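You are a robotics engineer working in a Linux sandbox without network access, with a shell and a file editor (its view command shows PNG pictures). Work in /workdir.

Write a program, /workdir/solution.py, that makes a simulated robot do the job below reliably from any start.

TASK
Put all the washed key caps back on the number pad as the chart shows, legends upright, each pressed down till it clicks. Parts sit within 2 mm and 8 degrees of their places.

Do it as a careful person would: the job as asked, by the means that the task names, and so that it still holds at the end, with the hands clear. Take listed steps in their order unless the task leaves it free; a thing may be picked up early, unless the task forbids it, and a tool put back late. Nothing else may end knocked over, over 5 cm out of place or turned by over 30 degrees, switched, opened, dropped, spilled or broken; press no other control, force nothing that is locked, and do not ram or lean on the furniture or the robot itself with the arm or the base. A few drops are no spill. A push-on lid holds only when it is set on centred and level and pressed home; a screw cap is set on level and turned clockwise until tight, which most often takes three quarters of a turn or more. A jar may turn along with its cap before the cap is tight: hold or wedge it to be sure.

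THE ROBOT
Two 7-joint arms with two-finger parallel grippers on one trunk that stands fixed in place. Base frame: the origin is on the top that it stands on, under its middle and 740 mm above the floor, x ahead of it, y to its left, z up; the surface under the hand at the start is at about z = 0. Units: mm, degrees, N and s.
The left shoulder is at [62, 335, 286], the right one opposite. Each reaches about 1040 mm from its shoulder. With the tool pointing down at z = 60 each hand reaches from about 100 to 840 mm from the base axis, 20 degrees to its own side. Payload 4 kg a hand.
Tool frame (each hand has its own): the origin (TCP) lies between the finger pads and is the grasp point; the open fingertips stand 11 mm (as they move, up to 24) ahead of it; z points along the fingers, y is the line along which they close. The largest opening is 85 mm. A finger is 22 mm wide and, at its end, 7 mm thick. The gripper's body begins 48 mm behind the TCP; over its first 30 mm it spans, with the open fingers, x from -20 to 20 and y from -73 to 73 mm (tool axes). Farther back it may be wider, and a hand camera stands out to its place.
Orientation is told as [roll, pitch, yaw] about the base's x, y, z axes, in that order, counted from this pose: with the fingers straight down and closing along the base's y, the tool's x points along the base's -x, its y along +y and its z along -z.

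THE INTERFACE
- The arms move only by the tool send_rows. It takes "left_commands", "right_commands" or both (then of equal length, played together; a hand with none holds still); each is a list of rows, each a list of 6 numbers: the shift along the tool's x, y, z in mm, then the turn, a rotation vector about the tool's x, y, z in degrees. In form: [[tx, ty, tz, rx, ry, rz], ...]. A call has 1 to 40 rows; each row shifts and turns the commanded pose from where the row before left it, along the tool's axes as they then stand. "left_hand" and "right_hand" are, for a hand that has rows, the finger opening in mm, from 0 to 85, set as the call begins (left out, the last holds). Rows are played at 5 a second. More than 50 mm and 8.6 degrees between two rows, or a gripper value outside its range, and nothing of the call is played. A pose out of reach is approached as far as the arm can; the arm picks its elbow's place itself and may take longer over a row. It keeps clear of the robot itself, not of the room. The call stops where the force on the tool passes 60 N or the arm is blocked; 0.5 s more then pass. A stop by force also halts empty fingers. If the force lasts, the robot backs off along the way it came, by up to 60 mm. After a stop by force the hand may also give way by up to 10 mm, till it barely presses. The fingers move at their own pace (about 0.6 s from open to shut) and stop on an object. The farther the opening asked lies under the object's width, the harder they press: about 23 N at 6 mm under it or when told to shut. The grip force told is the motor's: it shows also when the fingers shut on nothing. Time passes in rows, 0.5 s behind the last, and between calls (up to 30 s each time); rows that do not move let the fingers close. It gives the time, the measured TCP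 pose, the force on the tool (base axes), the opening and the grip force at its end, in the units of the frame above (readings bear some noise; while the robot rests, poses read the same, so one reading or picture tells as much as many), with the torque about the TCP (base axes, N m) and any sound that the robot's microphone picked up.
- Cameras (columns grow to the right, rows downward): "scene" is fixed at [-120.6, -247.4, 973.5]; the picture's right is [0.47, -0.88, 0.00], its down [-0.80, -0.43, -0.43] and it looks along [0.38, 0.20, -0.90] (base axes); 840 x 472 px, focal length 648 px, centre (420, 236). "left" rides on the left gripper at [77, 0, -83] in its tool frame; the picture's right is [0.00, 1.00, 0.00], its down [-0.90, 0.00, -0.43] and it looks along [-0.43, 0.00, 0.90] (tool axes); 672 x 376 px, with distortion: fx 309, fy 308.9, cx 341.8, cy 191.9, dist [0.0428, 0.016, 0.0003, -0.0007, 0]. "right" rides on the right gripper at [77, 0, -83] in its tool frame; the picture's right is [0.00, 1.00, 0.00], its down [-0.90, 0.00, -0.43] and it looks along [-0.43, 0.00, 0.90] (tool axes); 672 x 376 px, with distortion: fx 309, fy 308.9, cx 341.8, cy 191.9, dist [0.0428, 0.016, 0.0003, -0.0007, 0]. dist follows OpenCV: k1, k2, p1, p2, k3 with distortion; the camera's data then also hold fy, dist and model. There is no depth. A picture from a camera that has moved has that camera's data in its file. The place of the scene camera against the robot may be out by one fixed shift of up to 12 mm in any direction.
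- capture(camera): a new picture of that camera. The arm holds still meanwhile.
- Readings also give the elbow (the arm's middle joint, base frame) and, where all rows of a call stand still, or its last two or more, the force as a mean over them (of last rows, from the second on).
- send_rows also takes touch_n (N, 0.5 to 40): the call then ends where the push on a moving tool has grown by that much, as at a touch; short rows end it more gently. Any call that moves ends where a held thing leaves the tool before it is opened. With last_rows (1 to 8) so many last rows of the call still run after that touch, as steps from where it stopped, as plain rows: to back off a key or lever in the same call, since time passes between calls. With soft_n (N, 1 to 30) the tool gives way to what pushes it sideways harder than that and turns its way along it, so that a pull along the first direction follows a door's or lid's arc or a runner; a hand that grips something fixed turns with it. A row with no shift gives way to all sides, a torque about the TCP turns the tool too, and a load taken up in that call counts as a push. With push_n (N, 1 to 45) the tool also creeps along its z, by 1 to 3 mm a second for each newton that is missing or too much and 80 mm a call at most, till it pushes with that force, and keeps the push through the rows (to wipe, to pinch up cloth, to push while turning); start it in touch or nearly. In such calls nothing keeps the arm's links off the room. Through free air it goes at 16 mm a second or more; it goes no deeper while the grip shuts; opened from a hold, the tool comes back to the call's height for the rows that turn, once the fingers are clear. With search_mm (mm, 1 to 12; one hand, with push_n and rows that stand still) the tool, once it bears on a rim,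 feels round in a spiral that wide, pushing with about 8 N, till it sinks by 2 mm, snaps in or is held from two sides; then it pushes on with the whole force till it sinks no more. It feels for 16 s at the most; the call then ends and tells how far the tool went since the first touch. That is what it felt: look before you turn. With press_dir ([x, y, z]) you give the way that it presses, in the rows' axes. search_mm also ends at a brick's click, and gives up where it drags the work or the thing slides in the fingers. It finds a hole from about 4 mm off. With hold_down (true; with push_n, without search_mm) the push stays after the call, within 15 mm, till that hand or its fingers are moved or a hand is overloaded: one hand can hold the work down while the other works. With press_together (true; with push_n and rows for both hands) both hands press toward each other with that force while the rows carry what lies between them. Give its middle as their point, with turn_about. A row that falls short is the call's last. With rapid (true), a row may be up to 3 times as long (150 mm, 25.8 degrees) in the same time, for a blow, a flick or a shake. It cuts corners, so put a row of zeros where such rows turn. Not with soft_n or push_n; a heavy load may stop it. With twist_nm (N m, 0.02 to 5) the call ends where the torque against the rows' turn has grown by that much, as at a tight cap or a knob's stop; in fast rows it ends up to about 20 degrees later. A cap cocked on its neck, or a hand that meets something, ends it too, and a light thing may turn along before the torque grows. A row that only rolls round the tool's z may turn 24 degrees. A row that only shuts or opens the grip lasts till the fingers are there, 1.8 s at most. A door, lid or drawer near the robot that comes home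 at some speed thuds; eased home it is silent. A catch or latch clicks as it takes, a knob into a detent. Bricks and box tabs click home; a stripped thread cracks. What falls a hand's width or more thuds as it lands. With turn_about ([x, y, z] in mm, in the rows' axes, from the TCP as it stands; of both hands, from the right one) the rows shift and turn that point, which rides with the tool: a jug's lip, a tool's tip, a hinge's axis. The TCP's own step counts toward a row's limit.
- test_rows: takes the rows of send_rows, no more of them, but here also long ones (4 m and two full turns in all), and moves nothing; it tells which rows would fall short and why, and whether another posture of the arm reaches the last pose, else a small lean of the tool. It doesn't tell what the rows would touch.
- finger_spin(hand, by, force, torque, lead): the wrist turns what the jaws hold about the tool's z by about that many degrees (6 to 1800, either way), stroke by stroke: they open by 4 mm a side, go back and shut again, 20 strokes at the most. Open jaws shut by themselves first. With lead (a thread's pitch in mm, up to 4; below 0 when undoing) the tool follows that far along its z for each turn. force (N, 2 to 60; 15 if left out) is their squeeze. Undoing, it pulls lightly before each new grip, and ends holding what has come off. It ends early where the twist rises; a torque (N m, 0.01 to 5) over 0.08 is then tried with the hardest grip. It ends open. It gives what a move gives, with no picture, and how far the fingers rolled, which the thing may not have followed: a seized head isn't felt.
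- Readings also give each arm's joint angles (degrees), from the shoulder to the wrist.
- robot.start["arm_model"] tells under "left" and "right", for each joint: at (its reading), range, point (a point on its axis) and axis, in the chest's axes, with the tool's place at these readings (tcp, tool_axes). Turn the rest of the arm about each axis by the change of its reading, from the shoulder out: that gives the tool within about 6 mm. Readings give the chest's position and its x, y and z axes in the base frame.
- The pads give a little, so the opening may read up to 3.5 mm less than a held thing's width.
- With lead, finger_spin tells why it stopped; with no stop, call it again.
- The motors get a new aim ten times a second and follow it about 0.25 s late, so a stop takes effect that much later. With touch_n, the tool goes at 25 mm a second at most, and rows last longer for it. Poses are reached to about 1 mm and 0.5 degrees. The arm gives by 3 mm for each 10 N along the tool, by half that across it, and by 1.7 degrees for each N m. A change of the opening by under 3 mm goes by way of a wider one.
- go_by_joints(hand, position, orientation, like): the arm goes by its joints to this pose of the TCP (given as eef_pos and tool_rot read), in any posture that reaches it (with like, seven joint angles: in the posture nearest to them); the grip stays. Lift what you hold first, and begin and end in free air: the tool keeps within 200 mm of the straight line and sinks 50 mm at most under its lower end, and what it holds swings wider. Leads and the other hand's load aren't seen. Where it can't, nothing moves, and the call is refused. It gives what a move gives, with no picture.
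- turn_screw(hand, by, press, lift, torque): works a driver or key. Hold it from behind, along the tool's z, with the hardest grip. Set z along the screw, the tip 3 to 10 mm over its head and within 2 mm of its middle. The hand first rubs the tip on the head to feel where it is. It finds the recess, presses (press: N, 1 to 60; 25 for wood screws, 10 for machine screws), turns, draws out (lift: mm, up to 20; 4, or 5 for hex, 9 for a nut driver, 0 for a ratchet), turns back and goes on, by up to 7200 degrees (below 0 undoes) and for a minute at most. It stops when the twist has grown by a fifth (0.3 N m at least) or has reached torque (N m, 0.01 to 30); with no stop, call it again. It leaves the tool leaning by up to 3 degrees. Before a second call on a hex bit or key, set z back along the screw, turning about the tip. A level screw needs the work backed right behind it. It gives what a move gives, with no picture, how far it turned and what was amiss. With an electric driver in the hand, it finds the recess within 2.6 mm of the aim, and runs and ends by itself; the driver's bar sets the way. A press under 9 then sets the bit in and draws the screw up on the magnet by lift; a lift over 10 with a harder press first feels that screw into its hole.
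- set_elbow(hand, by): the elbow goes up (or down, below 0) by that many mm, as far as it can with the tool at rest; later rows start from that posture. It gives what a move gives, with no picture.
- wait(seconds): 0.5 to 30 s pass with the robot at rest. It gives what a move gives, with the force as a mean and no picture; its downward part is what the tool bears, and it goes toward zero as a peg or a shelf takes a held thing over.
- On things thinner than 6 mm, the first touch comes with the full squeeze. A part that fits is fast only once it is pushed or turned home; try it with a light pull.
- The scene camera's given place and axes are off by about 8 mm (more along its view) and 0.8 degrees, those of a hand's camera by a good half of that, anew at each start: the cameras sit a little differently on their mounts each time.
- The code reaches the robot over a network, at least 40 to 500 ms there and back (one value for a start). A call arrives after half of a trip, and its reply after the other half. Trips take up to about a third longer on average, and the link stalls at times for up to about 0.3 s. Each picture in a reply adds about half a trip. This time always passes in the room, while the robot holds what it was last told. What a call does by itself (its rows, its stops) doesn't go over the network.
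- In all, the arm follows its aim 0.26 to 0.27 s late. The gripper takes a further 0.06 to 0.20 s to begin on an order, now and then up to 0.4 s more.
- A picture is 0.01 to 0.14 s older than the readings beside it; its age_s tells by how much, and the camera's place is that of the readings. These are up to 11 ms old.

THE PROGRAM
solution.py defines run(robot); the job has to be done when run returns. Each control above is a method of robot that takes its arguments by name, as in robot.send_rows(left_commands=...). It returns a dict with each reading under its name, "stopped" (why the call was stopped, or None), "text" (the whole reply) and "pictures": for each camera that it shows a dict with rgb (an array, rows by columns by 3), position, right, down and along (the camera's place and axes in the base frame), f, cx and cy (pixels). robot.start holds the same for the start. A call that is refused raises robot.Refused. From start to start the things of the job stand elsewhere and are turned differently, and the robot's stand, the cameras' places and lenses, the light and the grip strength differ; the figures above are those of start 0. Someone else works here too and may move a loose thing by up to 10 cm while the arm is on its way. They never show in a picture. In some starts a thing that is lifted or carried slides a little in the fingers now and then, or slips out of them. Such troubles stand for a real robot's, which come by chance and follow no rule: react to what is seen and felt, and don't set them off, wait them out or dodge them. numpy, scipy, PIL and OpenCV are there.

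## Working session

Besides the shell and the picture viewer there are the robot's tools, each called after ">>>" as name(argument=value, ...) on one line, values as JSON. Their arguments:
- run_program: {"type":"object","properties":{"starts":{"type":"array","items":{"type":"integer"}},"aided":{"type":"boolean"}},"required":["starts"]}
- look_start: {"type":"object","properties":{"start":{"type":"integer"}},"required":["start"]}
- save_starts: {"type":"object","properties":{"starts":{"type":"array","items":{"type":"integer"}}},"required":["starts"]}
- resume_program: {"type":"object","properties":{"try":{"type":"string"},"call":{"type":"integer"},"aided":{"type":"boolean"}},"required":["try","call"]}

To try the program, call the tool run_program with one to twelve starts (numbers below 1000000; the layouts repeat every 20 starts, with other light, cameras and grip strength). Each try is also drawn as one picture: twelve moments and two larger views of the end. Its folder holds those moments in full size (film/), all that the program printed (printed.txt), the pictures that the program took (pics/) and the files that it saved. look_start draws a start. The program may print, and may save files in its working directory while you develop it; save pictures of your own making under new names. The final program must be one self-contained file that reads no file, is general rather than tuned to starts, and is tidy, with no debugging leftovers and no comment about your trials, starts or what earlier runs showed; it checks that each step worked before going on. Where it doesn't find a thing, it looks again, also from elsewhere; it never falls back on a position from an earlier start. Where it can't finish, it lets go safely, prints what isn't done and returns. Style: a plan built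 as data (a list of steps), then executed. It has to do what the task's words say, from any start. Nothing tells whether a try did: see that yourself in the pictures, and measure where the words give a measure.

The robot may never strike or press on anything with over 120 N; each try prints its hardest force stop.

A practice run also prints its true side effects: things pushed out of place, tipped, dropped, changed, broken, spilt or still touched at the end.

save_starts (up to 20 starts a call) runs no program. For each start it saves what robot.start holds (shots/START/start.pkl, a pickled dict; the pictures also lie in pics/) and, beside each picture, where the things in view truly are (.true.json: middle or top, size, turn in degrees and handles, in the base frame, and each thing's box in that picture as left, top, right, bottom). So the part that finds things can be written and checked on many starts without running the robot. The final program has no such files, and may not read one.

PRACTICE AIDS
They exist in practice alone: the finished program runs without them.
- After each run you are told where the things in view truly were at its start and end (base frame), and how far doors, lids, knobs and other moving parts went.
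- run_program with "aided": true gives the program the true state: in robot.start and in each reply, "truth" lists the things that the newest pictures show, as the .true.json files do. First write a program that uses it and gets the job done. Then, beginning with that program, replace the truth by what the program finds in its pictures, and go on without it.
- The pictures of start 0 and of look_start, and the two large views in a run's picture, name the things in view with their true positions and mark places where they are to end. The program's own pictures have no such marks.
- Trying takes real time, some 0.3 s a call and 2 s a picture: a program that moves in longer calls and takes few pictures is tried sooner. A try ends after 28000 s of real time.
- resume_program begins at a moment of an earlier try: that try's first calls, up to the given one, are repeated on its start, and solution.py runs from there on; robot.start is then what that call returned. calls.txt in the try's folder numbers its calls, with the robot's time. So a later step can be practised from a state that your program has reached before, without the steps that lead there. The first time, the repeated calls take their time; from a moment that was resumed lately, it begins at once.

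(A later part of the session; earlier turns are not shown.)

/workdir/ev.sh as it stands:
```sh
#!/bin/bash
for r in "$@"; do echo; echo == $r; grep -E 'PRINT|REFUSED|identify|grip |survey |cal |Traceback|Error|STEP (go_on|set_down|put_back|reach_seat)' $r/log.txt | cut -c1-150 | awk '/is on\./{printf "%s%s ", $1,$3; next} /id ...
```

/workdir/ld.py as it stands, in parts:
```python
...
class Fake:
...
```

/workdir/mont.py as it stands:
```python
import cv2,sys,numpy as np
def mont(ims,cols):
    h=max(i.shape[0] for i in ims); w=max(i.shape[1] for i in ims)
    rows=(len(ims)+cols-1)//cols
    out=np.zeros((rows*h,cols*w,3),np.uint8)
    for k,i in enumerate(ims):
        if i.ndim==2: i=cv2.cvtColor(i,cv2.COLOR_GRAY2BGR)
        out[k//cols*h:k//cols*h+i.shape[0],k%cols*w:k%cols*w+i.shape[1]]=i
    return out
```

>>> run_program(starts=[68,77,78,79,83,93,96,91])

```text
start 68: the program ran to its end; ended at 1685 s after 649 calls; force stops 0; side effects: none; picture: runs/022_start68/film.png
truly, at the start (base frame, mm): lock key cap middle [350.0, 36.0, 9.0], turned 122.0 degrees; slash key cap middle [278.0, -496.0, 9.0], turned -101.0 degrees; star key cap middle [363.0, -356.0, 9.0], turned -158.0 degrees; back key cap middle [71.0, 72.0, 9.0], turned -17.0 degrees; seven key cap middle [182.0, -421.0, 9.0], turned 166.0 degrees; eight key cap middle [301.0, 109.0, 9.0], turned 67.0 degrees; nine key cap middle [90.0, -161.0, 9.0], turned -161.0 degrees; minus key cap middle [358.0, -177.0, 9.0], turned -17.0 degrees; four key cap middle [141.0, 75.0, 9.0], turned -8.0 degrees; five key cap middle [119.0, -106.0, 9.0], turned -169.0 degrees; six key cap middle [350.0, -100.0, 9.0], turned 93.0 degrees; plus key cap middle [134.0, -184.0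, 9.0], turned -55.0 degrees; one key cap middle [374.0, -280.0, 9.0], turned -123.0 degrees; three key cap middle [295.0, -427.0, 9.0], turned -2.0 degrees; zero key cap middle [191.0, 108.0, 9.0], turned -62.0 degrees; point key cap middle [366.0, -221.0, 9.0], turned 48.0 degrees
truly, at the end (base frame, mm): lock key cap middle [289.0, -132.0, 17.0], turned -89.0 degrees; slash key cap middle [289.0, -151.0, 17.0], turned -90.0 degrees; star key cap middle [289.0, -170.0, 17.0], turned -90.0 degrees; back key cap middle [290.0, -190.0, 17.0], turned -89.0 degrees; seven key cap middle [270.0, -133.0, 17.0], turned -89.0 degrees; eight key cap middle [270.0, -152.0, 17.0], turned -90.0 degrees; nine key cap middle [270.0, -171.0, 17.0], turned -89.0 degrees; minus key cap middle [270.0, -190.0, 17.0], turned -90.0 degrees; four key cap middle [251.0, -133.0, 17.0], turned -88.0 degrees; five key cap middle [251.0, -152.0, 17.0], turned -89.0 degrees; six key cap middle [251.0, -171.0, 17.0], turned -88.0 degrees; plus key cap middle [251.0, -190.0, 17.0], turned -87.0 degrees; one key cap middle [232.0, -133.0, 17.0], turned -90.0 degrees; two key cap middle [232.0, -152.0, 17.0], turned -89.0 degrees; three key cap middle [232.0, -171.0, 17.0], turned -89.0 degrees; enter key cap middle [223.0, -190.0, 17.0], turned -90.0 degrees
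Trying another view: the left arm finds no free way.
All caps are on the pad.

start 77: the program ran to its end; ended at 1849 s after 718 calls; force stops 0; side effects: none; picture: runs/022_start77/film.png
truly, at the start (base frame, mm): lock key cap middle [114.0, 28.0, 9.0], turned 154.0 degrees; slash key cap middle [217.0, -139.0, 9.0], turned -53.0 degrees; star key cap middle [283.0, -412.0, 9.0], turned -150.0 degrees; back key cap middle [433.0, 63.0, 9.0], turned -140.0 degrees; seven key cap middle [417.0, -139.0, 9.0], turned -11.0 degrees; eight key cap middle [147.0, -59.0, 9.0], turned -60.0 degrees; nine key cap middle [150.0, -394.0, 9.0], turned 117.0 degrees; minus key cap middle [147.0, -102.0, 9.0], turned -134.0 degrees; four key cap middle [143.0, 114.0, 9.0], turned 7.0 degrees; five key cap middle [397.0, -90.0, 9.0], turned -64.0 degrees; six key cap middle [170.0, 24.0, 9.0], turned -8.0 degrees; plus key cap middle [225.0, -430.0, 9.0], turned -176.0 degrees; one key cap middle [187.0, -64.0, 9.0], turned -153.0 degrees; two key cap middle [433.0, 137.0, 9.0], turned 43.0 degrees; three key cap middle [372.0, -306.0, 14.0], turned 137.0 degrees; enter key cap middle [93.0, -237.0, 9.0], turned 131.0 degrees
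truly, at the end (base frame, mm): lock key cap middle [338.0, -81.0, 17.0], turned -89.0 degrees; slash key cap middle [338.0, -100.0, 17.0], turned -89.0 degrees; star key cap middle [338.0, -119.0, 17.0], turned -90.0 degrees; back key cap middle [338.0, -138.0, 17.0], turned -89.0 degrees; seven key cap middle [319.0, -81.0, 17.0], turned -90.0 degrees; eight key cap middle [319.0, -100.0, 17.0], turned -91.0 degrees; nine key cap middle [319.0, -119.0, 17.0], turned -89.0 degrees; minus key cap middle [319.0, -138.0, 17.0], turned -90.0 degrees; four key cap middle [300.0, -81.0, 17.0], turned -90.0 degrees; five key cap middle [300.0, -100.0, 17.0], turned -89.0 degrees; six key cap middle [300.0, -119.0, 17.0], turned -89.0 degrees; plus key cap middle [300.0, -139.0, 17.0], turned -90.0 degrees; one key cap middle [281.0, -82.0, 17.0], turned -90.0 degrees; two key cap middle [281.0, -101.0, 17.0], turned -89.0 degrees; three key cap middle [281.0, -120.0, 17.0], turned -90.0 degrees; enter key cap middle [272.0, -139.0, 17.0], turned -89.0 degrees
All caps are on the pad.

start 78: the program ran to its end; ended at 1373 s after 497 calls; force stops 0; side effects: none; picture: runs/022_start78/film.png
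truly, at the start (base frame, mm): lock key cap middle [155.0, 63.0, 9.0], turned -153.0 degrees; slash key cap middle [409.0, -230.0, 9.0], turned 84.0 degrees; star key cap middle [236.0, -325.0, 9.0], turned 76.0 degrees; seven key cap middle [130.0, -83.0, 9.0], turned 130.0 degrees; eight key cap middle [201.0, -38.0, 9.0], turned -96.0 degrees; nine key cap middle [239.0, -288.0, 9.0], turned -171.0 degrees; minus key cap middle [417.0, -27.0, 9.0], turned -19.0 degrees; four key cap middle [204.0, 37.0, 9.0], turned 78.0 degrees; five key cap middle [399.0, -136.0, 9.0], turned 57.0 degrees; six key cap middle [288.0, 268.0, 9.0], turned 104.0 degrees; plus key cap middle [130.0, -157.0, 9.0], turned -101.0 degrees; one key cap middle [403.0, 23.0, 9.0], turned -137.0 degrees; two key cap middle [104.0, 25.0, 9.0], turned -8.0 degrees; three key cap middle [296.0, -338.0, 9.0], turned 39.0 degrees; enter key cap middle [142.0, -30.0, 9.0], turned -51.0 degrees; zero key cap middle [418.0, 192.0, 9.0], turned -153.0 degrees
truly, at the end (base frame, mm): lock key cap middle [338.0, 20.0, 17.0], turned -90.0 degrees; slash key cap middle [338.0, 1.0, 17.0], turned -90.0 degrees; star key cap middle [338.0, -18.0, 17.0], turned -90.0 degrees; back key cap middle [338.0, -37.0, 17.0], turned -90.0 degrees; seven key cap middle [319.0, 21.0, 17.0], turned -90.0 degrees; eight key cap middle [319.0, 1.0, 17.0], turned -90.0 degrees; nine key cap middle [319.0, -18.0, 17.0], turned -90.0 degrees; minus key cap middle [319.0, -37.0, 17.0], turned -90.0 degrees; four key cap middle [300.0, 21.0, 17.0], turned -90.0 degrees; five key cap middle [300.0, 2.0, 17.0], turned -90.0 degrees; six key cap middle [300.0, -17.0, 17.0], turned -90.0 degrees; plus key cap middle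 [299.0, -37.0, 17.0], turned -91.0 degrees; one key cap middle [281.0, 21.0, 17.0], turned -90.0 degrees; two key cap middle [281.0, 2.0, 17.0], turned -91.0 degrees; three key cap middle [281.0, -17.0, 17.0], turned -91.0 degrees; enter key cap middle [271.0, -36.0, 17.0], turned -90.0 degrees
All caps are on the pad.

start 79: the program ran to its end; ended at 2340 s after 846 calls; force stops 0; side effects: none; picture: runs/022_start79/film.png
truly, at the start (base frame, mm): lock key cap middle [410.0, -296.0, 9.0], turned 94.0 degrees; slash key cap middle [185.0, 4.0, 9.0], turned -23.0 degrees; star key cap middle [401.0, -142.0, 9.0], turned 167.0 degrees; back key cap middle [416.0, 94.0, 9.0], turned 58.0 degrees; seven key cap middle [273.0, -450.0, 9.0], turned -175.0 degrees; eight key cap middle [211.0, -137.0, 9.0], turned 172.0 degrees; nine key cap middle [417.0, -198.0, 9.0], turned -12.0 degrees; minus key cap middle [159.0, 103.0, 9.0], turned 149.0 degrees; four key cap middle [310.0, 116.0, 9.0], turned -97.0 degrees; five key cap middle [390.0, -280.0, 9.0], turned 107.0 degrees; six key cap middle [392.0, -35.0, 9.0], turned 109.0 degrees; plus key cap middle [301.0, -222.0, 9.0], turned 17.0 degrees; one key cap middle [316.0, -454.0, 9.0], turned -138.0 degrees; two key cap middle [356.0, 112.0, 9.0], turned 140.0 degrees; enter key cap middle [145.0, -275.0, 9.0], turned -172.0 degrees; zero key cap middle [115.0, -200.0, 9.0], turned -13.0 degrees
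truly, at the end (base frame, mm): lock key cap middle [339.0, -131.0, 17.0], turned -89.0 degrees; slash key cap middle [339.0, -150.0, 17.0], turned -90.0 degrees; star key cap middle [339.0, -169.0, 17.0], turned -90.0 degrees; back key cap middle [339.0, -188.0, 17.0], turned -90.0 degrees; seven key cap middle [320.0, -131.0, 17.0], turned -90.0 degrees; eight key cap middle [320.0, -150.0, 17.0], turned -90.0 degrees; nine key cap middle [320.0, -169.0, 17.0], turned -89.0 degrees; minus key cap middle [320.0, -188.0, 17.0], turned -90.0 degrees; four key cap middle [301.0, -131.0, 17.0], turned -90.0 degrees; five key cap middle [301.0, -150.0, 17.0], turned -89.0 degrees; six key cap middle [301.0, -169.0, 17.0], turned -90.0 degrees; plus key cap middle [300.0, -188.0, 17.0], turned -90.0 degrees; one key cap middle [282.0, -131.0, 17.0], turned -90.0 degrees; two key cap middle [282.0, -150.0, 17.0], turned -91.0 degrees; three key cap middle [281.0, -169.0, 17.0], turned -89.0 degrees; enter key cap middle [272.0, -188.0, 17.0], turned -91.0 degrees
Trouble in the step insert: the right arm stopped on its way (stopped (right hand): the held thing left the tool; the commanded pose is now the measured one).
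Trouble in the step pick: the fingers met something on their way down.
Trouble in the step insert: the right arm stopped on its way (stopped (right hand): the held thing left the tool; the commanded pose is now the measured one).
These seats don't look right: Num Lock
Trouble in the step pick: the fingers met something on their way down.
All caps are on the pad.

start 83: the program ran to its end; ended at 1564 s after 603 calls; force stops 0; side effects: none; picture: runs/022_start83/film.png
truly, at the start (base frame, mm): lock key cap middle [107.0, -41.0, 9.0], turned -153.0 degrees; slash key cap middle [143.0, -241.0, 9.0], turned 126.0 degrees; star key cap middle [431.0, -347.0, 9.0], turned -50.0 degrees; back key cap middle [179.0, -34.0, 9.0], turned -133.0 degrees; seven key cap middle [115.0, -191.0, 9.0], turned 116.0 degrees; eight key cap middle [397.0, 63.0, 9.0], turned 118.0 degrees; nine key cap middle [390.0, -275.0, 9.0], turned 114.0 degrees; minus key cap middle [139.0, -117.0, 9.0], turned 136.0 degrees; four key cap middle [345.0, 221.0, 9.0], turned -171.0 degrees; five key cap middle [225.0, -350.0, 9.0], turned -54.0 degrees; six key cap middle [299.0, 195.0, 9.0], turned 113.0 degrees; plus key cap middle [399.0, -219.0, 9.0], turned 97.0 degrees; one key cap middle [285.0, -349.0, 9.0], turned -130.0 degrees; two key cap middle [147.0, 21.0, 9.0], turned -4.0 degrees; three key cap middle [407.0, -164.0, 9.0], turned -126.0 degrees; enter key cap middle [396.0, -65.0, 9.0], turned 173.0 degrees
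truly, at the end (base frame, mm): lock key cap middle [338.0, -31.0, 17.0], turned -90.0 degrees; slash key cap middle [338.0, -50.0, 17.0], turned -91.0 degrees; star key cap middle [338.0, -70.0, 17.0], turned -90.0 degrees; back key cap middle [338.0, -89.0, 17.0], turned -90.0 degrees; seven key cap middle [319.0, -31.0, 17.0], turned -90.0 degrees; eight key cap middle [319.0, -50.0, 17.0], turned -90.0 degrees; nine key cap middle [319.0, -69.0, 17.0], turned -89.0 degrees; minus key cap middle [319.0, -88.0, 17.0], turned -90.0 degrees; four key cap middle [300.0, -31.0, 17.0], turned -90.0 degrees; five key cap middle [300.0, -50.0, 17.0], turned -90.0 degrees; six key cap middle [300.0, -69.0, 17.0], turned -90.0 degrees; plus key cap middle [300.0, -88.0, 17.0], turned -91.0 degrees; one key cap middle [281.0, -31.0, 17.0], turned -90.0 degrees; two key cap middle [281.0, -50.0, 17.0], turned -90.0 degrees; three key cap middle [281.0, -69.0, 17.0], turned -90.0 degrees; enter key cap middle [271.0, -88.0, 17.0], turned -90.0 degrees
Trouble in the step insert: the cap slipped out of the fingers.
These seats don't look right: +
All caps are on the pad.

start 93: the program ran to its end; ended at 1463 s after 544 calls; force stops 0; side effects: none; picture: runs/022_start93/film.png
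truly, at the start (base frame, mm): lock key cap middle [99.0, 104.0, 9.0], turned -2.0 degrees; slash key cap middle [212.0, -82.0, 9.0], turned -113.0 degrees; star key cap middle [321.0, -333.0, 9.0], turned 25.0 degrees; back key cap middle [199.0, 205.0, 9.0], turned -15.0 degrees; seven key cap middle [395.0, -61.0, 9.0], turned -22.0 degrees; eight key cap middle [110.0, 170.0, 9.0], turned 62.0 degrees; nine key cap middle [163.0, -154.0, 9.0], turned -30.0 degrees; minus key cap middle [157.0, 20.0, 9.0], turned -171.0 degrees; four key cap middle [155.0, -24.0, 9.0], turned -49.0 degrees; five key cap middle [329.0, -82.0, 9.0], turned 21.0 degrees; six key cap middle [142.0, 228.0, 9.0], turned -23.0 degrees; plus key cap middle [400.0, -11.0, 9.0], turned -2.0 degrees; one key cap middle [347.0, -274.0, 9.0], turned 140.0 degrees; two key cap middle [394.0, 157.0, 9.0], turned 126.0 degrees; three key cap middle [110.0, 14.0, 9.0], turned 100.0 degrees; enter key cap middle [82.0, -125.0, 9.0], turned -30.0 degrees
truly, at the end (base frame, mm): lock key cap middle [340.0, 21.0, 17.0], turned -90.0 degrees; slash key cap middle [340.0, 2.0, 17.0], turned -89.0 degrees; star key cap middle [340.0, -17.0, 17.0], turned -90.0 degrees; back key cap middle [340.0, -36.0, 17.0], turned -90.0 degrees; seven key cap middle [320.0, 21.0, 17.0], turned -89.0 degrees; eight key cap middle [321.0, 2.0, 17.0], turned -90.0 degrees; nine key cap middle [321.0, -18.0, 17.0], turned -90.0 degrees; minus key cap middle [321.0, -37.0, 17.0], turned -90.0 degrees; four key cap middle [301.0, 21.0, 17.0], turned -90.0 degrees; five key cap middle [302.0, 1.0, 17.0], turned -89.0 degrees; six key cap middle [302.0, -18.0, 17.0], turned -89.0 degrees; plus key cap middle [302.0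, -37.0, 17.0], turned -90.0 degrees; one key cap middle [282.0, 20.0, 17.0], turned -90.0 degrees; two key cap middle [282.0, 1.0, 17.0], turned -89.0 degrees; three key cap middle [283.0, -18.0, 17.0], turned -90.0 degrees; enter key cap middle [273.0, -37.0, 17.0], turned -90.0 degrees
All caps are on the pad.

start 96: the program ran to its end; ended at 1369 s after 515 calls; force stops 0; side effects: none; picture: runs/022_start96/film.png
truly, at the start (base frame, mm): lock key cap middle [396.0, 21.0, 9.0], turned 163.0 degrees; slash key cap middle [271.0, -288.0, 9.0], turned 62.0 degrees; star key cap middle [383.0, -308.0, 9.0], turned -80.0 degrees; back key cap middle [307.0, 270.0, 9.0], turned -154.0 degrees; seven key cap middle [429.0, -155.0, 9.0], turned -5.0 degrees; eight key cap middle [187.0, -44.0, 9.0], turned -38.0 degrees; nine key cap middle [415.0, -64.0, 9.0], turned 24.0 degrees; minus key cap middle [450.0, 180.0, 9.0], turned 165.0 degrees; four key cap middle [182.0, 200.0, 9.0], turned -20.0 degrees; five key cap middle [377.0, -349.0, 9.0], turned 6.0 degrees; six key cap middle [170.0, 260.0, 9.0], turned 27.0 degrees; plus key cap middle [113.0, 14.0, 9.0], turned 23.0 degrees; one key cap middle [200.0, -87.0, 9.0], turned -3.0 degrees; two key cap middle [417.0, 100.0, 9.0], turned -99.0 degrees; three key cap middle [135.0, -65.0, 9.0], turned 13.0 degrees; enter key cap middle [217.0, -178.0, 10.0], turned -104.0 degrees
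truly, at the end (base frame, mm): lock key cap middle [340.0, 19.0, 17.0], turned -89.0 degrees; slash key cap middle [340.0, 0.0, 17.0], turned -90.0 degrees; star key cap middle [340.0, -19.0, 17.0], turned -89.0 degrees; back key cap middle [340.0, -38.0, 17.0], turned -90.0 degrees; seven key cap middle [321.0, 19.0, 17.0], turned -90.0 degrees; eight key cap middle [321.0, 0.0, 17.0], turned -89.0 degrees; nine key cap middle [321.0, -19.0, 17.0], turned -89.0 degrees; minus key cap middle [321.0, -38.0, 17.0], turned -90.0 degrees; four key cap middle [302.0, 19.0, 17.0], turned -89.0 degrees; five key cap middle [302.0, 0.0, 17.0], turned -89.0 degrees; six key cap middle [302.0, -20.0, 17.0], turned -89.0 degrees; plus key cap middle [302.0, -39.0, 17.0], turned -88.0 degrees; one key cap middle [282.0, 18.0, 17.0], turned -89.0 degrees; two key cap middle [283.0, -1.0, 17.0], turned -89.0 degrees; three key cap middle [283.0, -20.0, 17.0], turned -89.0 degrees; enter key cap middle [274.0, -39.0, 17.0], turned -89.0 degrees
All caps are on the pad.

start 91: the program ran to its end; ended at 2207 s after 775 calls; force stops 0; side effects: none; picture: runs/022_start91/film.png
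truly, at the start (base frame, mm): lock key cap middle [426.0, 234.0, 9.0], turned -90.0 degrees; slash key cap middle [394.0, -299.0, 9.0], turned 111.0 degrees; star key cap middle [403.0, 53.0, 9.0], turned 179.0 degrees; back key cap middle [393.0, 108.0, 9.0], turned -159.0 degrees; seven key cap middle [72.0, -186.0, 9.0], turned 149.0 degrees; eight key cap middle [163.0, 230.0, 9.0], turned 91.0 degrees; nine key cap middle [70.0, -43.0, 9.0], turned 138.0 degrees; minus key cap middle [210.0, -49.0, 9.0], turned -31.0 degrees; four key cap middle [168.0, -59.0, 9.0], turned -148.0 degrees; five key cap middle [196.0, 24.0, 9.0], turned 0.0 degrees; six key cap middle [160.0, 180.0, 9.0], turned -82.0 degrees; plus key cap middle [418.0, -257.0, 9.0], turned 57.0 degrees; one key cap middle [297.0, -80.0, 9.0], turned -16.0 degrees; two key cap middle [320.0, 268.0, 9.0], turned -54.0 degrees; three key cap middle [253.0, -300.0, 9.0], turned 126.0 degrees; enter key cap middle [401.0, -46.0, 9.0], turned 60.0 degrees
truly, at the end (base frame, mm): lock key cap middle [340.0, 18.0, 17.0], turned -91.0 degrees; slash key cap middle [339.0, -1.0, 17.0], turned -90.0 degrees; star key cap middle [339.0, -20.0, 17.0], turned -88.0 degrees; back key cap middle [339.0, -39.0, 17.0], turned -90.0 degrees; seven key cap middle [320.0, 18.0, 17.0], turned -90.0 degrees; eight key cap middle [320.0, -1.0, 17.0], turned -90.0 degrees; nine key cap middle [320.0, -20.0, 17.0], turned -90.0 degrees; minus key cap middle [320.0, -39.0, 17.0], turned -90.0 degrees; four key cap middle [301.0, 18.0, 17.0], turned -90.0 degrees; five key cap middle [301.0, -1.0, 17.0], turned -90.0 degrees; six key cap middle [301.0, -20.0, 17.0], turned -90.0 degrees; plus key cap middle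 [301.0, -39.0, 17.0], turned -93.0 degrees; one key cap middle [282.0, 18.0, 17.0], turned -90.0 degrees; two key cap middle [282.0, -1.0, 17.0], turned -90.0 degrees; three key cap middle [282.0, -20.0, 17.0], turned -90.0 degrees; enter key cap middle [273.0, -39.0, 17.0], turned -90.0 degrees
Trouble in the step insert: the right arm stopped on its way (stopped (right hand): the held thing left the tool; the commanded pose is now the measured one).
Trouble in the step insert: the right arm stopped on its way (stopped (right hand): the held thing left the tool; the commanded pose is now the measured one).
Trouble in the step insert: the right arm stopped on its way (stopped (right hand): the held thing left the tool; the commanded pose is now the measured one).
Trouble in the step insert: the right arm stopped on its way (stopped (right hand): the held thing left the tool; the commanded pose is now the measured one).
All caps are on the pad.
```

```bash
cd /workdir; cat t14.py; for s in 68 77 79 83 91; do ./ev.sh runs/022_start$s; done | cut -c1-260; grep -h -c 'END cpu' runs/022*/log.txt | xargs; grep -h 'END cpu' runs/022*/log.txt
```

```text
from ld import *
np.set_printoptions(suppress=True,precision=1,linewidth=200)
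ims=[]
for run in sys.argv[1:]:
    ks=[k for k in load(run,['track']) if k[4] and len(k[3].seated)>=15 and sum(k[3].check(k[2]).values())>=17][-2:]
    for k in ks:
        v,pad=k[2][0],k[3]; out=[]
        for n in pad.seated:
            c=fit_cap([v],pad.cap(n),(1,1,0.1,0.3,0.3,10)); d=untwist(inverse(pad.cap(n).pose)@c.pose)
            out.append(f'{n}:({d[0]:.1f},{d[1]:.1f},{d[5]:.1f})')
        print(run,k[1],' '.join(out))
        g=np.stack(np.meshgrid(np.arange(-45,45,1/6),np.arange(55,-55,-1/6)),-1); P=apply(pad.pose,at_height(g,SEATED+CAP_TOP).reshape(-1,3)).reshape(*g.shape[:2],3)
        ims.append(np.uint8(np.clip(v.sample(P,v.rgb),0,255))[...,::-1])
cv2.imwrite('v/a.png',mont(ims,4))

== runs/022_start68
[292] STEP survey #52
[357]  survey 2 21 [(296, 110, 1.0), (140, 80, 1.0), (64, 76, 1.0), (76, 74, 1.0), (342, 38, 1.0), (346, -102, 1.0), (120, -104, 1.0), (92, -156, 1.0)
[395]8 [429]4 [475]Back [508]Num [540]6 [570]5 (slant 38) [650]9 [700]- [733]+ [769]Del [808]1 [837]* (slant 29) (slant 15) [936]7 (slant 15) [998]3 (slant 38) [1060]Enter [1095]/ x[1110] STEP survey #527
[1168]  survey 2 21 [(110, 162, 0.88), (204, 98, 1.0), (10, -556, 0.71), (62, -42, 0.83), (86, -558, 0.71), (186, 122, 0.79), (422, 144, 0.5), (136, 1
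[1186] PRINT Trying another view: the left arm finds no free way.
x[1223]0 x(slant 30) [1306]2 [1312] STEP set_down #647
[1316] PRINT All caps are on the pad.

== runs/022_start77
[295] STEP survey #55
[371]  survey 2 19 [(178, 148, 1.0), (430, 138, 1.0), (140, 112, 1.0), (436, 66, 0.88), (110, 30, 1.0), (168, 28, 1.0), (406, 16, 1.0), (394, -10, 1.0
[413]Del (slant 15) [480]2 [508]4 [541]Back [576]Num [607]6 [639]0 [672]8 [710]1 x(slant 38) [793]5 [823]- [852]/ (slant 37) [919]Enter x(slant 37) [1004]9 (slant 22) [1081]* (slant 23) [1142]+ [1148] STEP survey #561
[1200]  survey 2 20 [(296, -514, 0.96), (388, -314, 1.0), (54, -514, 0.71), (414, -142, 0.79), (446, 36, 0.71), (132, -514, 0.71), (336, 220, 0.58), (
x[1236]  identify 4 None square [ 394.1 -313.4    8.8] tilt 96.8 m 0.68 sh 0.66 st 0.58 sc 15.4 2.6s
(slant 8) (slant 23) [1312]3 [1331]  identify 4 None square [  44.1 -523.4    9. ] tilt 180.0 m 0.00 sh 0.51 st 0.14 sc 9.2 4.1s
(slant 7) [1384]7 [1390] STEP set_down #717
[1394] PRINT All caps are on the pad.

== runs/022_start79
[306] STEP survey #54
[392]  survey 2 19 [(312, 118, 1.0), (354, 108, 1.0), (418, 100, 1.0), (158, 98, 1.0), (410, 92, 1.0), (184, 8, 1.0), (388, -40, 1.0), (214, -136, 1.0
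[425]4 [462]2 [507]Back [551]- [581]/ [604] PRINT Trouble in the step insert: the right arm stopped on its way (stopped (right hand): the held thing left the tool; the commanded pose is no
x[663]8 [680] PRINT Trouble in the step pick: the fingers met something on their way down.
(slant 38) [773]* (slant 7) [842]6 [884]0 [920]9 [951]Del [971]  identify 4 None square [ 301.6 -222.7    8.8] tilt 96.8 m 0.57 sh 0.68 st 0.54 sc 16.6 3.6s
(slant 14) (slant 18) (slant 0) [1044]   REFUSED go_by_joints it found no way there; nothing moved
[1077] PRINT Trouble in the step insert: the right arm stopped on its way (stopped (right hand): the held thing left the tool; the commanded pose is n
[1083] PRINT These seats don't look right: Num Lock
xx(slant 37) [1156]Enter (slant 1) [1179] PRINT Trouble in the step pick: the fingers met something on their way down.
(slant 0) (slant 29) (slant 30) [1295]5 [1326]Num (slant 38) [1384]3 (slant 15) [1444]7 [1473]1 xx[1498] STEP survey #750
[1551]  survey 2 18 [(282, -60, 1.0), (136, -560, 0.75), (58, -558, 0.75), (166, -600, 0.62), (336, 166, 0.62), (532, 80, 0.71), (176, 150, 0.62), (32
(slant 37) [1573]   REFUSED go_by_joints it found no way there; nothing moved
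(slant 30) [1636]+ [1642] STEP set_down #843
[1646] PRINT All caps are on the pad.

== runs/022_start83
[269] STEP survey #55
[345]  survey 2 21 [(348, 218, 1.0), (174, 216, 1.0), (144, 208, 1.0), (154, 194, 1.0), (298, 190, 1.0), (394, 60, 1.0), (144, 26, 1.0), (182, -30, 1.
(slant 15) [409]4 [451]0 (slant 1) (slant 30) [540]6 [577]8 [608]2 [639]Back [673]Num [704] PRINT Trouble in the step insert: the cap slipped out of the fingers.
[712] PRINT These seats don't look right: +
(slant 2) [773]Enter x[821]Del [859]- (slant 15) [920]3 [961]7 [995]+ [1041]/ [1075]9 [1107]* [1142]5 [1176]1 [1183] STEP set_down #601
[1186] PRINT All caps are on the pad.

== runs/022_start91
[293] STEP survey #54
[370]  survey 2 21 [(322, 272, 1.0), (428, 242, 1.0), (158, 228, 1.0), (162, 182, 1.0), (388, 108, 1.0), (404, 52, 1.0), (194, 26, 1.0), (416, 16, 1.0
[405]2 [438]Num [479]8 [509]6 [537]Back [574]* [605]5 [629] PRINT Trouble in the step insert: the right arm stopped on its way (stopped (right hand): the held thing left the tool; the commanded pose is no
x[668] PRINT Trouble in the step insert: the right arm stopped on its way (stopped (right hand): the held thing left the tool; the commanded pose is no
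[722]Del (slant 23) [807]9 [847]Enter [877]- [909]4 [939]1 (slant 38) [1009]7 [1033] PRINT Trouble in the step insert: the right arm stopped on its way (stopped (right hand): the held thing left the tool; the commanded pose is n
x[1068] PRINT Trouble in the step insert: the right arm stopped on its way (stopped (right hand): the held thing left the tool; the commanded pose is n
x[1117]3 x[1155] STEP survey #539
[1217]  survey 2 21 [(320, 62, 1.0), (340, 60, 1.0), (308, 50, 1.0), (354, -196, 1.0), (60, -408, 0.54), (134, -410, 0.67), (444, -102, 0.5), (436, -1
[1234]  identify 4 None wide [323.   57.8   8.8] tilt 96.8 m 0.10 sh 0.70 st 0.59 sc 23.0 3.6s
(slant 7) (slant 23) [1312]0 (slant 7) (slant 23) [1402]+ xx[1454]  identify 4 None square [ 439.6 -111.7    8.8] tilt 96.8 m 0.00 sh 0.64 st 0.52 sc 13.8 2.2s
(slant 23) (slant 44) [1491]   REFUSED go_by_joints it found no way there; nothing moved
[1533]/ [1540] STEP set_down #773
[1544] PRINT All caps are on the pad.
1 1 1 1 1 1 1 1
[1316] END cpu 208
[1394] END cpu 227
[1073] END cpu 140
[1646] END cpu 249
[1186] END cpu 175
[1544] END cpu 226
[1151] END cpu 169
[1077] END cpu 153
```

```bash
cd /workdir; grep -H ' identify . None' runs/0{1[3-9],2[0-9]}*/log.txt | tr -d '[]' | awk '{ if ($(NF-5)>=0.45 && $(NF-3)<0.45) print }' | sed 's/runs.//; s/.log.txt:[0-9]*  identify//' | sort -k15 -n | cut -c1-120; python3 t14.py runs/022_start{68,77,78,79,83,91,93,96} | cut -c1-420
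```

```text
013_start48 4 None square  207.9 -309.6   21.2 tilt 52.7 m 0.46 sh 0.33 sc -3.3 18.5s
017_start47 2 None square 356.6 524.8  11.7 tilt 4.2 m 0.30 sh 0.50 st 0.00 sc -2.2 1.2s
022_start79 2 None square  336.1 -136.4   17.9 tilt 51.3 m 0.22 sh 0.49 st 0.10 sc -2.3 1.2s
017_start47 4 None square   43.3 -423.3    9.6 tilt 175.4 m 0.00 sh 0.48 st 0.11 sc 8.1 4.8s
019_start6 4 None square  124.3 -422.1    9.3 tilt 175.2 m 0.00 sh 0.45 st 0.13 sc 8.1 4.5s
020_start11 4 None square   44.5 -422.3    9.2 tilt 176.1 m 0.00 sh 0.49 st 0.13 sc 8.3 4.8s
017_start53 4 None square   43.4 -422.9    9.  tilt 180.0 m 0.00 sh 0.48 st 0.14 sc 8.2 4.9s
019_start2 4 None square   43.9 -423.2    9.8 tilt 174.7 m 0.00 sh 0.45 st 0.14 sc 7.0 7.1s
019_start5 4 None square   43.8 -521.9   10.  tilt 176.6 m 0.00 sh 0.47 st 0.14 sc 7.7 5.0s
019_start9 4 None square   43.9 -422.4    9.6 tilt 174.6 m 0.00 sh 0.51 st 0.14 sc 10.4 5.5s
022_start77 4 None square   44.1 -523.4    9.  tilt 180.0 m 0.00 sh 0.51 st 0.14 sc 9.2 4.1s
019_start6 4 None square   44.7 -422.2   10.7 tilt 176.9 m 0.00 sh 0.45 st 0.15 sc 7.3 4.4s
019_start9 4 None square   44.  -422.3    9.9 tilt 174.9 m 0.00 sh 0.49 st 0.15 sc 9.1 5.2s
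017_start47 4 None square   43.5 -423.3    9.9 tilt 175.9 m 0.00 sh 0.47 st 0.16 sc 8.8 4.9s
017_start47 4 None square   44.  -423.4    9.7 tilt 174.9 m 0.00 sh 0.48 st 0.16 sc 8.9 6.4s
021_start0 4 None square   43.4 -523.7    9.  tilt 180.0 m 0.00 sh 0.45 st 0.16 sc 7.0 5.4s
017_start47 4 None square   43.5 -422.9    8.5 tilt 172.9 m 0.00 sh 0.48 st 0.17 sc 8.7 4.5s
020_start5 4 None square   44.5 -521.8    9.3 tilt 176.2 m 0.00 sh 0.50 st 0.17 sc 9.5 6.4s
020_start11 4 None square 316.7  54.1   8.8 tilt 96.8 m 0.58 sh 0.55 st 0.19 sc 10.6 11.1s
017_start47 4 None square 297.6 -20.6  17.9 tilt 176.4 m 0.00 sh 0.48 st 0.25 sc 8.6 3.5s
017_start53 4 None square 299.5   0.5  17.4 tilt 180.0 m 0.00 sh 0.55 st 0.34 sc 11.1 5.4s
019_start9 4 None square 159.6 276.    8.8 tilt 96.8 m 0.00 sh 0.58 st 0.36 sc 12.7 3.3s
020_start11 4 None square 315.9  52.8   8.8 tilt 96.8 m 0.32 sh 0.62 st 0.37 sc 11.5 2.6s
017_start47 4 None square  68.7 -25.6   8.8 tilt 96.8 m 0.00 sh 0.60 st 0.39 sc 13.7 2.1s
017_start55 4 None square 319.1 -66.6   8.8 tilt 96.8 m 0.21 sh 0.57 st 0.40 sc 8.7 10.2s
017_start47 4 None square  68.5 -26.    8.8 tilt 96.8 m 0.00 sh 0.62 st 0.41 sc 14.5 2.2s
017_start47 4 None square  68.5 -25.8   8.8 tilt 96.8 m 0.00 sh 0.62 st 0.42 sc 14.4 2.5s
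017_start47 4 None square  68.7 -25.8   8.8 tilt 96.8 m 0.00 sh 0.63 st 0.44 sc 14.7 1.7s
017_start47 4 None square  68.9 -25.2   8.8 tilt 96.8 m 0.00 sh 0.66 st 0.44 sc 16.3 1.7s
017_start47 4 None square  68.9 -25.7   8.8 tilt 96.8 m 0.00 sh 0.62 st 0.44 sc 14.6 2.3s
017_start53 4 None square 198.1 204.4   8.8 tilt 96.8 m 0.83 sh 0.64 st 0.44 sc 15.3 4.6s
runs/022_start68 645 8:(0.1,-0.0,2.0) 4:(0.0,0.1,0.8) Back:(-0.3,-0.0,-1.1) Num Lock:(0.1,-0.0,0.2) 6:(-0.1,-0.0,1.3) 5:(0.0,0.0,0.3) 9:(-0.1,-0.0,-0.4) -:(-0.3,-0.1,0.1) +:(-0.3,-0.0,3.2) Del:(-0.0,0.1,0.4) 1:(0.0,0.1,-0.6) *:(-0.1,-0.0,-1.0) 7:(0.1,0.1,0.2) 3:(-0.0,0.1,1.0) Enter:(-0.2,0.2,-0.6) /:(0.1,0.0,-0.5) 0:(0.1,-0.0,-0.1) 2:(0.1,0.1,1.6)
runs/022_start68 647 8:(-0.1,-0.1,-0.7) 4:(0.1,-0.0,1.5) Back:(0.1,0.0,0.4) Num Lock:(0.0,-0.0,-0.4) 6:(0.1,-0.0,1.5) 5:(-0.1,0.0,0.2) 9:(0.1,0.0,0.4) -:(0.1,0.1,0.5) +:(0.0,0.0,2.6) Del:(0.2,0.2,0.6) 1:(0.1,0.1,-0.4) *:(0.1,-0.0,-0.9) 7:(0.0,-0.0,-0.2) 3:(0.1,0.1,1.5) Enter:(0.1,0.2,-0.5) /:(-0.1,-0.0,-0.4) 0:(0.1,0.0,0.5) 2:(-0.0,0.1,0.8)
runs/022_start77 715 Del:(-0.1,0.1,0.4) 2:(0.1,0.1,0.8) 4:(0.2,0.1,1.3) Back:(-0.0,-0.1,-0.2) Num Lock:(0.3,-0.1,0.8) 6:(-0.1,0.0,2.9) 0:(0.2,0.1,-0.1) 8:(0.1,-0.0,-1.2) 1:(0.2,0.1,0.5) 5:(0.1,-0.1,-1.2) -:(-0.0,-0.1,0.2) /:(0.1,-0.1,0.3) Enter:(-0.0,0.1,1.1) 9:(-0.1,-0.0,1.0) *:(-0.1,-0.1,0.3) +:(-0.1,0.1,0.7) 3:(0.0,0.1,0.1) 7:(0.2,-0.1,-0.3)
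runs/022_start77 717 Del:(-0.0,0.1,-0.6) 2:(-0.0,0.1,0.6) 4:(0.1,0.0,-0.2) Back:(-0.1,-0.0,0.5) Num Lock:(0.1,-0.1,0.4) 6:(-0.1,-0.1,0.5) 0:(0.1,0.1,-0.5) 8:(0.0,0.0,-1.0) 1:(0.1,0.0,-0.8) 5:(-0.0,0.0,0.6) -:(-0.2,0.1,0.6) /:(-0.0,-0.0,0.7) Enter:(0.2,0.2,1.4) 9:(-0.1,0.1,1.5) *:(-0.1,-0.1,0.2) +:(-0.2,-0.0,0.2) 3:(-0.1,0.1,0.9) 7:(0.2,0.1,-1.0)
runs/022_start78 494 6:(0.0,-0.1,1.2) 0:(0.0,0.0,-0.7) Back:(-0.1,-0.2,0.8) Del:(-0.0,0.1,0.1) Num Lock:(0.0,-0.0,0.4) 4:(-0.0,-0.0,-0.2) 2:(0.0,0.1,-0.3) 1:(0.1,0.1,0.4) Enter:(-0.2,0.1,-0.2) -:(-0.2,-0.0,-0.6) 8:(0.1,0.0,0.5) 7:(0.0,0.0,0.4) 5:(-0.0,0.0,1.6) +:(-0.2,0.0,-0.6) /:(0.1,-0.1,0.6) 9:(-0.0,-0.0,0.2) *:(-0.0,-0.1,0.8) 3:(-0.1,0.0,0.0)
runs/022_start78 496 6:(-0.0,-0.1,-0.2) 0:(0.3,0.2,-0.2) Back:(-0.0,0.0,1.0) Del:(0.0,0.2,0.1) Num Lock:(0.1,-0.0,0.8) 4:(0.1,-0.0,-0.5) 2:(0.1,0.1,-0.1) 1:(0.2,0.1,0.6) Enter:(-0.1,0.2,0.5) -:(-0.1,0.1,0.8) 8:(0.1,0.0,-0.0) 7:(0.1,0.1,0.1) 5:(0.1,-0.0,0.2) +:(-0.1,-0.1,0.6) /:(0.1,-0.0,0.4) 9:(-0.0,0.0,-0.4) *:(0.0,-0.0,0.1) 3:(0.0,0.1,-0.2)
runs/022_start79 841 4:(0.1,0.1,1.1) 2:(-0.1,0.1,-0.4) Back:(-0.2,-0.1,-0.5) -:(-0.4,0.2,-0.6) /:(-0.0,-0.2,0.4) 8:(0.0,0.1,0.8) *:(-0.0,-0.1,0.2) 6:(-0.1,-0.1,-2.3) 0:(0.1,0.2,1.0) 9:(-0.1,0.1,1.1) Del:(-0.2,0.2,0.4) Enter:(-0.3,0.1,-1.0) 5:(-0.0,-0.0,0.2) Num Lock:(0.1,-0.1,0.8) 3:(-0.1,-0.0,0.5) 7:(0.1,0.1,1.2) 1:(0.1,0.1,-0.1) +:(-0.2,0.0,-0.1)
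runs/022_start79 843 4:(0.1,-0.1,0.1) 2:(0.1,0.2,-1.0) Back:(-0.1,-0.0,0.4) -:(-0.2,0.1,1.3) /:(0.2,-0.0,-0.5) 8:(0.1,0.0,0.4) *:(0.0,-0.0,-0.7) 6:(-0.1,-0.1,-1.1) 0:(0.3,0.3,1.0) 9:(-0.0,0.1,-0.1) Del:(-0.0,0.2,1.0) Enter:(-0.3,0.3,-0.7) 5:(0.1,-0.0,0.5) Num Lock:(0.3,-0.0,1.2) 3:(-0.0,0.1,0.3) 7:(0.2,0.1,-1.3) 1:(0.1,0.2,0.4) +:(-0.2,-0.0,1.0)
runs/022_start83 599 4:(0.1,0.1,1.2) 0:(0.2,0.1,0.4) 6:(-0.0,0.1,2.2) 8:(0.1,-0.0,-0.1) 2:(0.0,0.1,0.7) Back:(0.0,-0.0,-0.8) Num Lock:(0.2,-0.1,1.3) Enter:(0.1,0.1,0.3) Del:(0.0,0.1,0.1) -:(-0.0,-0.0,-0.4) 3:(0.0,0.1,0.7) 7:(0.1,0.0,-0.4) +:(-0.0,-0.0,-0.2) /:(0.2,-0.1,-0.5) 9:(-0.1,0.0,1.5) *:(-0.0,-0.0,0.8) 5:(0.1,0.1,1.7) 1:(0.1,0.1,0.5)
runs/022_start83 601 4:(0.1,0.0,1.3) 0:(0.0,0.0,0.4) 6:(-0.1,-0.1,0.1) 8:(0.0,-0.1,-0.4) 2:(-0.0,0.0,0.3) Back:(-0.1,-0.1,-1.3) Num Lock:(0.1,-0.1,1.1) Enter:(0.3,0.1,0.0) Del:(-0.1,0.1,-0.3) -:(-0.1,-0.1,0.4) 3:(-0.1,-0.0,0.2) 7:(0.1,0.0,0.9) +:(-0.2,0.0,0.3) /:(0.1,-0.1,0.2) 9:(-0.1,-0.0,1.1) *:(-0.1,-0.1,-0.2) 5:(0.0,0.0,0.2) 1:(0.1,0.0,1.0)
runs/022_start91 771 2:(-0.0,0.1,0.5) Num Lock:(0.1,-0.2,-0.7) 8:(-0.0,-0.1,-0.8) 6:(-0.0,-0.1,1.0) Back:(0.1,-0.4,0.9) *:(0.1,-0.2,2.4) 5:(-0.1,-0.0,-0.2) Del:(0.0,0.1,-0.1) 9:(0.1,-0.1,1.5) Enter:(-0.1,0.1,0.5) -:(0.0,-0.1,0.6) 4:(0.1,0.0,0.8) 1:(0.1,0.1,0.4) 7:(0.1,0.1,0.7) 3:(0.0,0.1,0.3) 0:(0.1,0.1,1.1) +:(-0.1,-0.0,-2.3) /:(0.0,-0.2,-1.1)
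runs/022_start91 773 2:(0.1,0.0,1.2) Num Lock:(0.1,-0.0,-0.1) 8:(0.1,-0.0,0.7) 6:(-0.1,-0.0,0.2) Back:(-0.2,0.0,-1.6) *:(-0.0,-0.1,3.3) 5:(0.1,0.1,1.1) Del:(-0.0,0.1,0.5) 9:(-0.1,-0.0,1.1) Enter:(-0.1,0.0,0.5) -:(-0.2,-0.1,0.2) 4:(0.1,0.1,0.1) 1:(0.1,0.1,-0.2) 7:(0.0,0.0,0.3) 3:(0.0,0.0,-0.2) 0:(0.1,0.2,1.0) +:(-0.1,-0.0,-2.6) /:(0.1,-0.1,1.8)
runs/022_start93 541 6:(0.0,-0.1,1.5) Back:(0.0,-0.4,0.6) 8:(-0.0,-0.1,0.2) 2:(-0.1,0.1,0.2) Num Lock:(0.1,-0.2,-1.0) Del:(-0.0,0.1,0.2) 0:(0.1,-0.0,0.0) -:(-0.0,-0.1,0.2) 3:(0.0,0.1,0.4) +:(-0.2,-0.0,0.0) 4:(0.1,-0.0,0.4) 7:(0.1,-0.0,0.8) /:(-0.0,-0.2,-0.4) 5:(-0.1,0.0,0.3) Enter:(-0.1,0.1,-0.2) 9:(0.0,-0.1,0.9) 1:(0.1,0.1,0.2) *:(0.1,-0.2,0.8)
runs/022_start93 543 6:(-0.1,-0.0,1.1) Back:(-0.1,0.1,-1.1) 8:(0.1,-0.0,0.9) 2:(0.1,0.1,0.9) Num Lock:(0.1,-0.0,0.1) Del:(0.0,0.2,0.9) 0:(0.1,0.2,0.2) -:(-0.2,-0.0,0.6) 3:(-0.0,0.0,-0.2) +:(-0.2,0.1,0.8) 4:(0.0,0.1,-0.4) 7:(0.0,0.0,0.2) /:(0.1,-0.1,2.2) 5:(0.0,0.1,1.9) Enter:(-0.1,0.0,-0.3) 9:(-0.1,-0.0,0.1) 1:(0.1,0.1,-0.1) *:(-0.0,-0.1,0.5)
runs/022_start96 512 Back:(0.1,-0.3,0.2) 6:(0.1,-0.1,1.4) 4:(0.0,-0.0,0.8) -:(0.1,-0.1,0.0) 2:(-0.0,0.2,0.3) 0:(0.1,-0.0,1.1) Num Lock:(0.1,-0.0,0.8) +:(-0.0,-0.0,1.6) 8:(0.0,-0.1,-0.0) 3:(0.1,0.1,0.4) 9:(0.1,-0.0,1.2) 1:(0.0,0.1,0.2) 7:(0.0,-0.1,-0.2) Enter:(-0.0,0.0,0.5) Del:(0.1,0.0,-3.2) /:(0.0,-0.1,-1.5) *:(0.1,-0.2,1.1) 5:(-0.0,-0.0,-0.1)
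runs/022_start96 514 Back:(-0.1,0.0,-0.8) 6:(-0.0,-0.0,-0.2) 4:(0.0,0.0,0.4) -:(-0.1,-0.0,-0.0) 2:(0.1,0.0,0.4) 0:(0.1,0.1,1.0) Num Lock:(0.1,-0.1,1.4) +:(-0.1,0.1,1.9) 8:(0.1,-0.0,1.3) 3:(0.0,-0.0,0.2) 9:(-0.0,-0.0,0.3) 1:(0.1,-0.0,-0.2) 7:(0.0,0.0,-0.3) Enter:(-0.1,0.0,0.6) Del:(0.0,0.1,-2.7) /:(0.2,-0.1,0.9) *:(0.0,-0.0,1.3) 5:(0.1,0.1,1.5)
```

```bash
cd /workdir; grep -h ' level ' runs/0{1[3-9],2[0-9]}*/log.txt | awk '{print $4}' | sort -n | xargs | cut -c1-700; cat > t35.py <<'E'
from ld import *
np.set_printoptions(suppress=True,precision=0,linewidth=200)
for n in sorted(int(x.split('/')[-1]) for x in glob.glob('shots/*')):
    s=Fake(n).start
    print(n,np.array(s['left_eef_pos']),np.array(s['left_tool_rot']),np.array(s['left_joint angles']),'|',np.array(s['right_eef_pos']),np.array(s['right_tool_rot']),np.array(s['right_joint angles']),np.array(s['chest position']),np.array(s['pictures']['scene']['position']))
E
python3 t35.py
```

```text
0.2 0.3 0.3 0.3 0.36 0.38 0.38 0.4 0.4 0.4 0.4 0.4 0.4 0.4 0.4 0.4 0.4 0.4 0.4 0.4 0.4 0.5 0.5 0.5 0.5 0.5 0.5 0.5 0.5 0.5 0.5 0.5 0.5 0.5 0.5 0.5 0.5 0.5 0.5 0.5 0.5 0.53 0.56 0.6 0.6 0.6 0.6 0.6 0.6 0.6 0.6 0.6 0.6 0.6 0.6 0.6 0.6 0.64 0.66 0.7 0.7 0.7 0.7 0.7 0.73
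0 [458.  42. 240.] [0. 0. 0.] [ 24.  29. -18.  82.   9.  70. 137.] | [ 458. -294.  330.] [ 0. -0.  0.] [-44.  34. -84.  87.  33.  89. 141.] [  0.   0. 286.] [-121. -247.  974.]
1 [426. 174. 263.] [0. 0. 0.] [-10.  20. -44.  97.  15.  69. 142.] | [ 485. -245.  243.] [ 0. -0.  0.] [-28.  34. -64.  92.  32.  74. 139.] [ -0.   0. 286.] [-49. -96. 962.]
2 [398. 232. 340.] [ 0. -0.  0.] [132. -33.  79.  96.  33.  91. 126.] | [ 443. -123.  330.] [0. 0. 0.] [  2.  22. -40.  80.  14.  83. 139.] [ -0.  -0. 286.] [ -83. -116. 1320.]
3 [451.  88. 251.] [0. 0. 0.] [ 13.  26. -28.  87.  13.  70. 137.] | [ 410. -209.  345.] [ 0. -0.  0.] [-30.  17. -65.  89.  16.  83. 144.] [ -0.  -0. 286.] [ -83.  -28. 1019.]
4 [536.  88. 283.] [0. 0. 0.] [ 11.  35. -30.  66.  17.  83. 141.] | [ 461. -379.  259.] [0. 0. 0.] [  30.   20.   51.   98.  -16.   70. -155.] [  0.  -0. 286.] [  6. 114. 956.]
5 [537.  82. 332.] [0. 0. 0.] [ 16.  34. -24.  57.  13.  91. 144.] | [ 439. -321.  263.] [0. 0. 0.] [-50.  43. -92.  99.  43.  85. 132.] [  0.   0. 286.] [-52. 424. 724.]
6 [434. 153. 258.] [0. 0. 0.] [ -2.  21. -38.  94.  14.  69. 141.] | [ 421. -186.  320.] [ 0. -0.  0.] [-14.  16. -48.  90.  12.  78. 146.] [ -0.   0. 286.] [ -26. -273.  998.]
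7 [424. 179. 288.] [0. 0. 0.] [ -7.  17. -38.  94.  11.  73. 146.] | [ 484. -249.  330.] [ 0. -0.  0.] [-31.  32. -72.  81.  30.  88. 141.] [ -0.  -0. 286.] [-152.  304.  850.]
8 [541. -46. 298.] [0. 0. 0.] [ 39.  45.   4.  41.  -2.  94. 143.] | [ 414. -352.  336.] [ 0. -0.  0.] [115. -38.  76.  96.  37.  94. 140.] [  0.   0. 286.] [-22. 332. 790.]
9 [493. 229. 242.] [0. 0. 0.] [-28.  41. -74.  90.  40.  79. 130.] | [ 492. -230.  258.] [0. 0. 0.] [-22.  30. -55.  89.  26.  74. 144.] [ -0.   0. 286.] [-261.  420.  823.]
10 [543.  12. 332.] [0. 0. 0.] [ 26.  40. -18.  45.  12.  96. 141.] | [ 436. -324.  278.] [0. 0. 0.] [-52.  42. -93.  98.  42.  86. 134.] [ -0.  -0. 286.] [-233.  315.  748.]
11 [423. 181. 313.] [0. 0. 0.] [ -3.  15. -32.  91.   8.  77. 149.] | [ 426. -173.  320.] [0. 0. 0.] [-10.  18. -45.  89.  12.  79. 144.] [  0.   0. 286.] [-100.  107.  993.]
12 [456.  62. 255.] [0. 0. 0.] [ 20.  27. -22.  83.  10.  72. 137.] | [ 452. -302.  280.] [0. 0. 0.] [-46.  40. -88.  95.  40.  85. 134.] [ -0.   0. 286.] [   3. -251.  998.]
13 [368.  80. 342.] [0. 0. 0.] [ 23.  13. -21.  86.   5.  82. 136.] | [ 418. -190.  344.] [ 0. -0.  0.] [-22.  18. -59.  87.  16.  84. 143.] [ -0.  -0. 286.] [  30. -200.  972.]
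14 [416. 195. 298.] [0. 0. 0.] [-10.  14. -38.  95.   9.  74. 150.] | [ 472. -270.  293.] [ 0. -0.  0.] [-38.  37. -81.  89.  37.  85. 136.] [ -0.   0. 286.] [   8.  -94. 1003.]
15 [454.  70. 267.] [0. 0. 0.] [ 17.  26. -24.  82.  11.  74. 137.] | [ 559. -382.  246.] [0. 0. 0.] [  24.   35.   52.   81.  -28.   77. -151.] [ -0.   0. 286.] [-107.   21. 1048.]
16 [479. 257. 330.] [0. 0. 0.] [-28.  25. -58.  82.  21.  84. 150.] | [ 428. -167.  337.] [ 0. -0.  0.] [-10.  18. -47.  85.  13.  82. 143.] [ -0.   0. 286.] [  80. -199. 1013.]
17 [367.  82. 339.] [0. 0. 0.] [ 25.  12. -18.  87.   4.  81. 137.] | [ 468. -276.  331.] [0. 0. 0.] [-39.  33. -79.  84.  32.  89. 141.] [ -0.   0. 286.] [   5. -282. 1003.]
18 [526. 368. 263.] [0. 0. 0.] [  34.   33.   64.   86.  -30.   79. -148.] | [364. -94. 344.] [0. 0. 0.] [ 22.  11. -19.  88.   4.  82. 138.] [ -0.  -0. 286.] [-292.  409.  842.]
19 [543. -25. 313.] [0. 0. 0.] [ 32.  44. -11.  42.   8.  95. 140.] | [ 436. -556.  264.] [0. 0. 0.] [  -9.   21.   31.   91.  -12.   71. -138.] [  0.  -0. 286.] [-194.  247.  667.]
```

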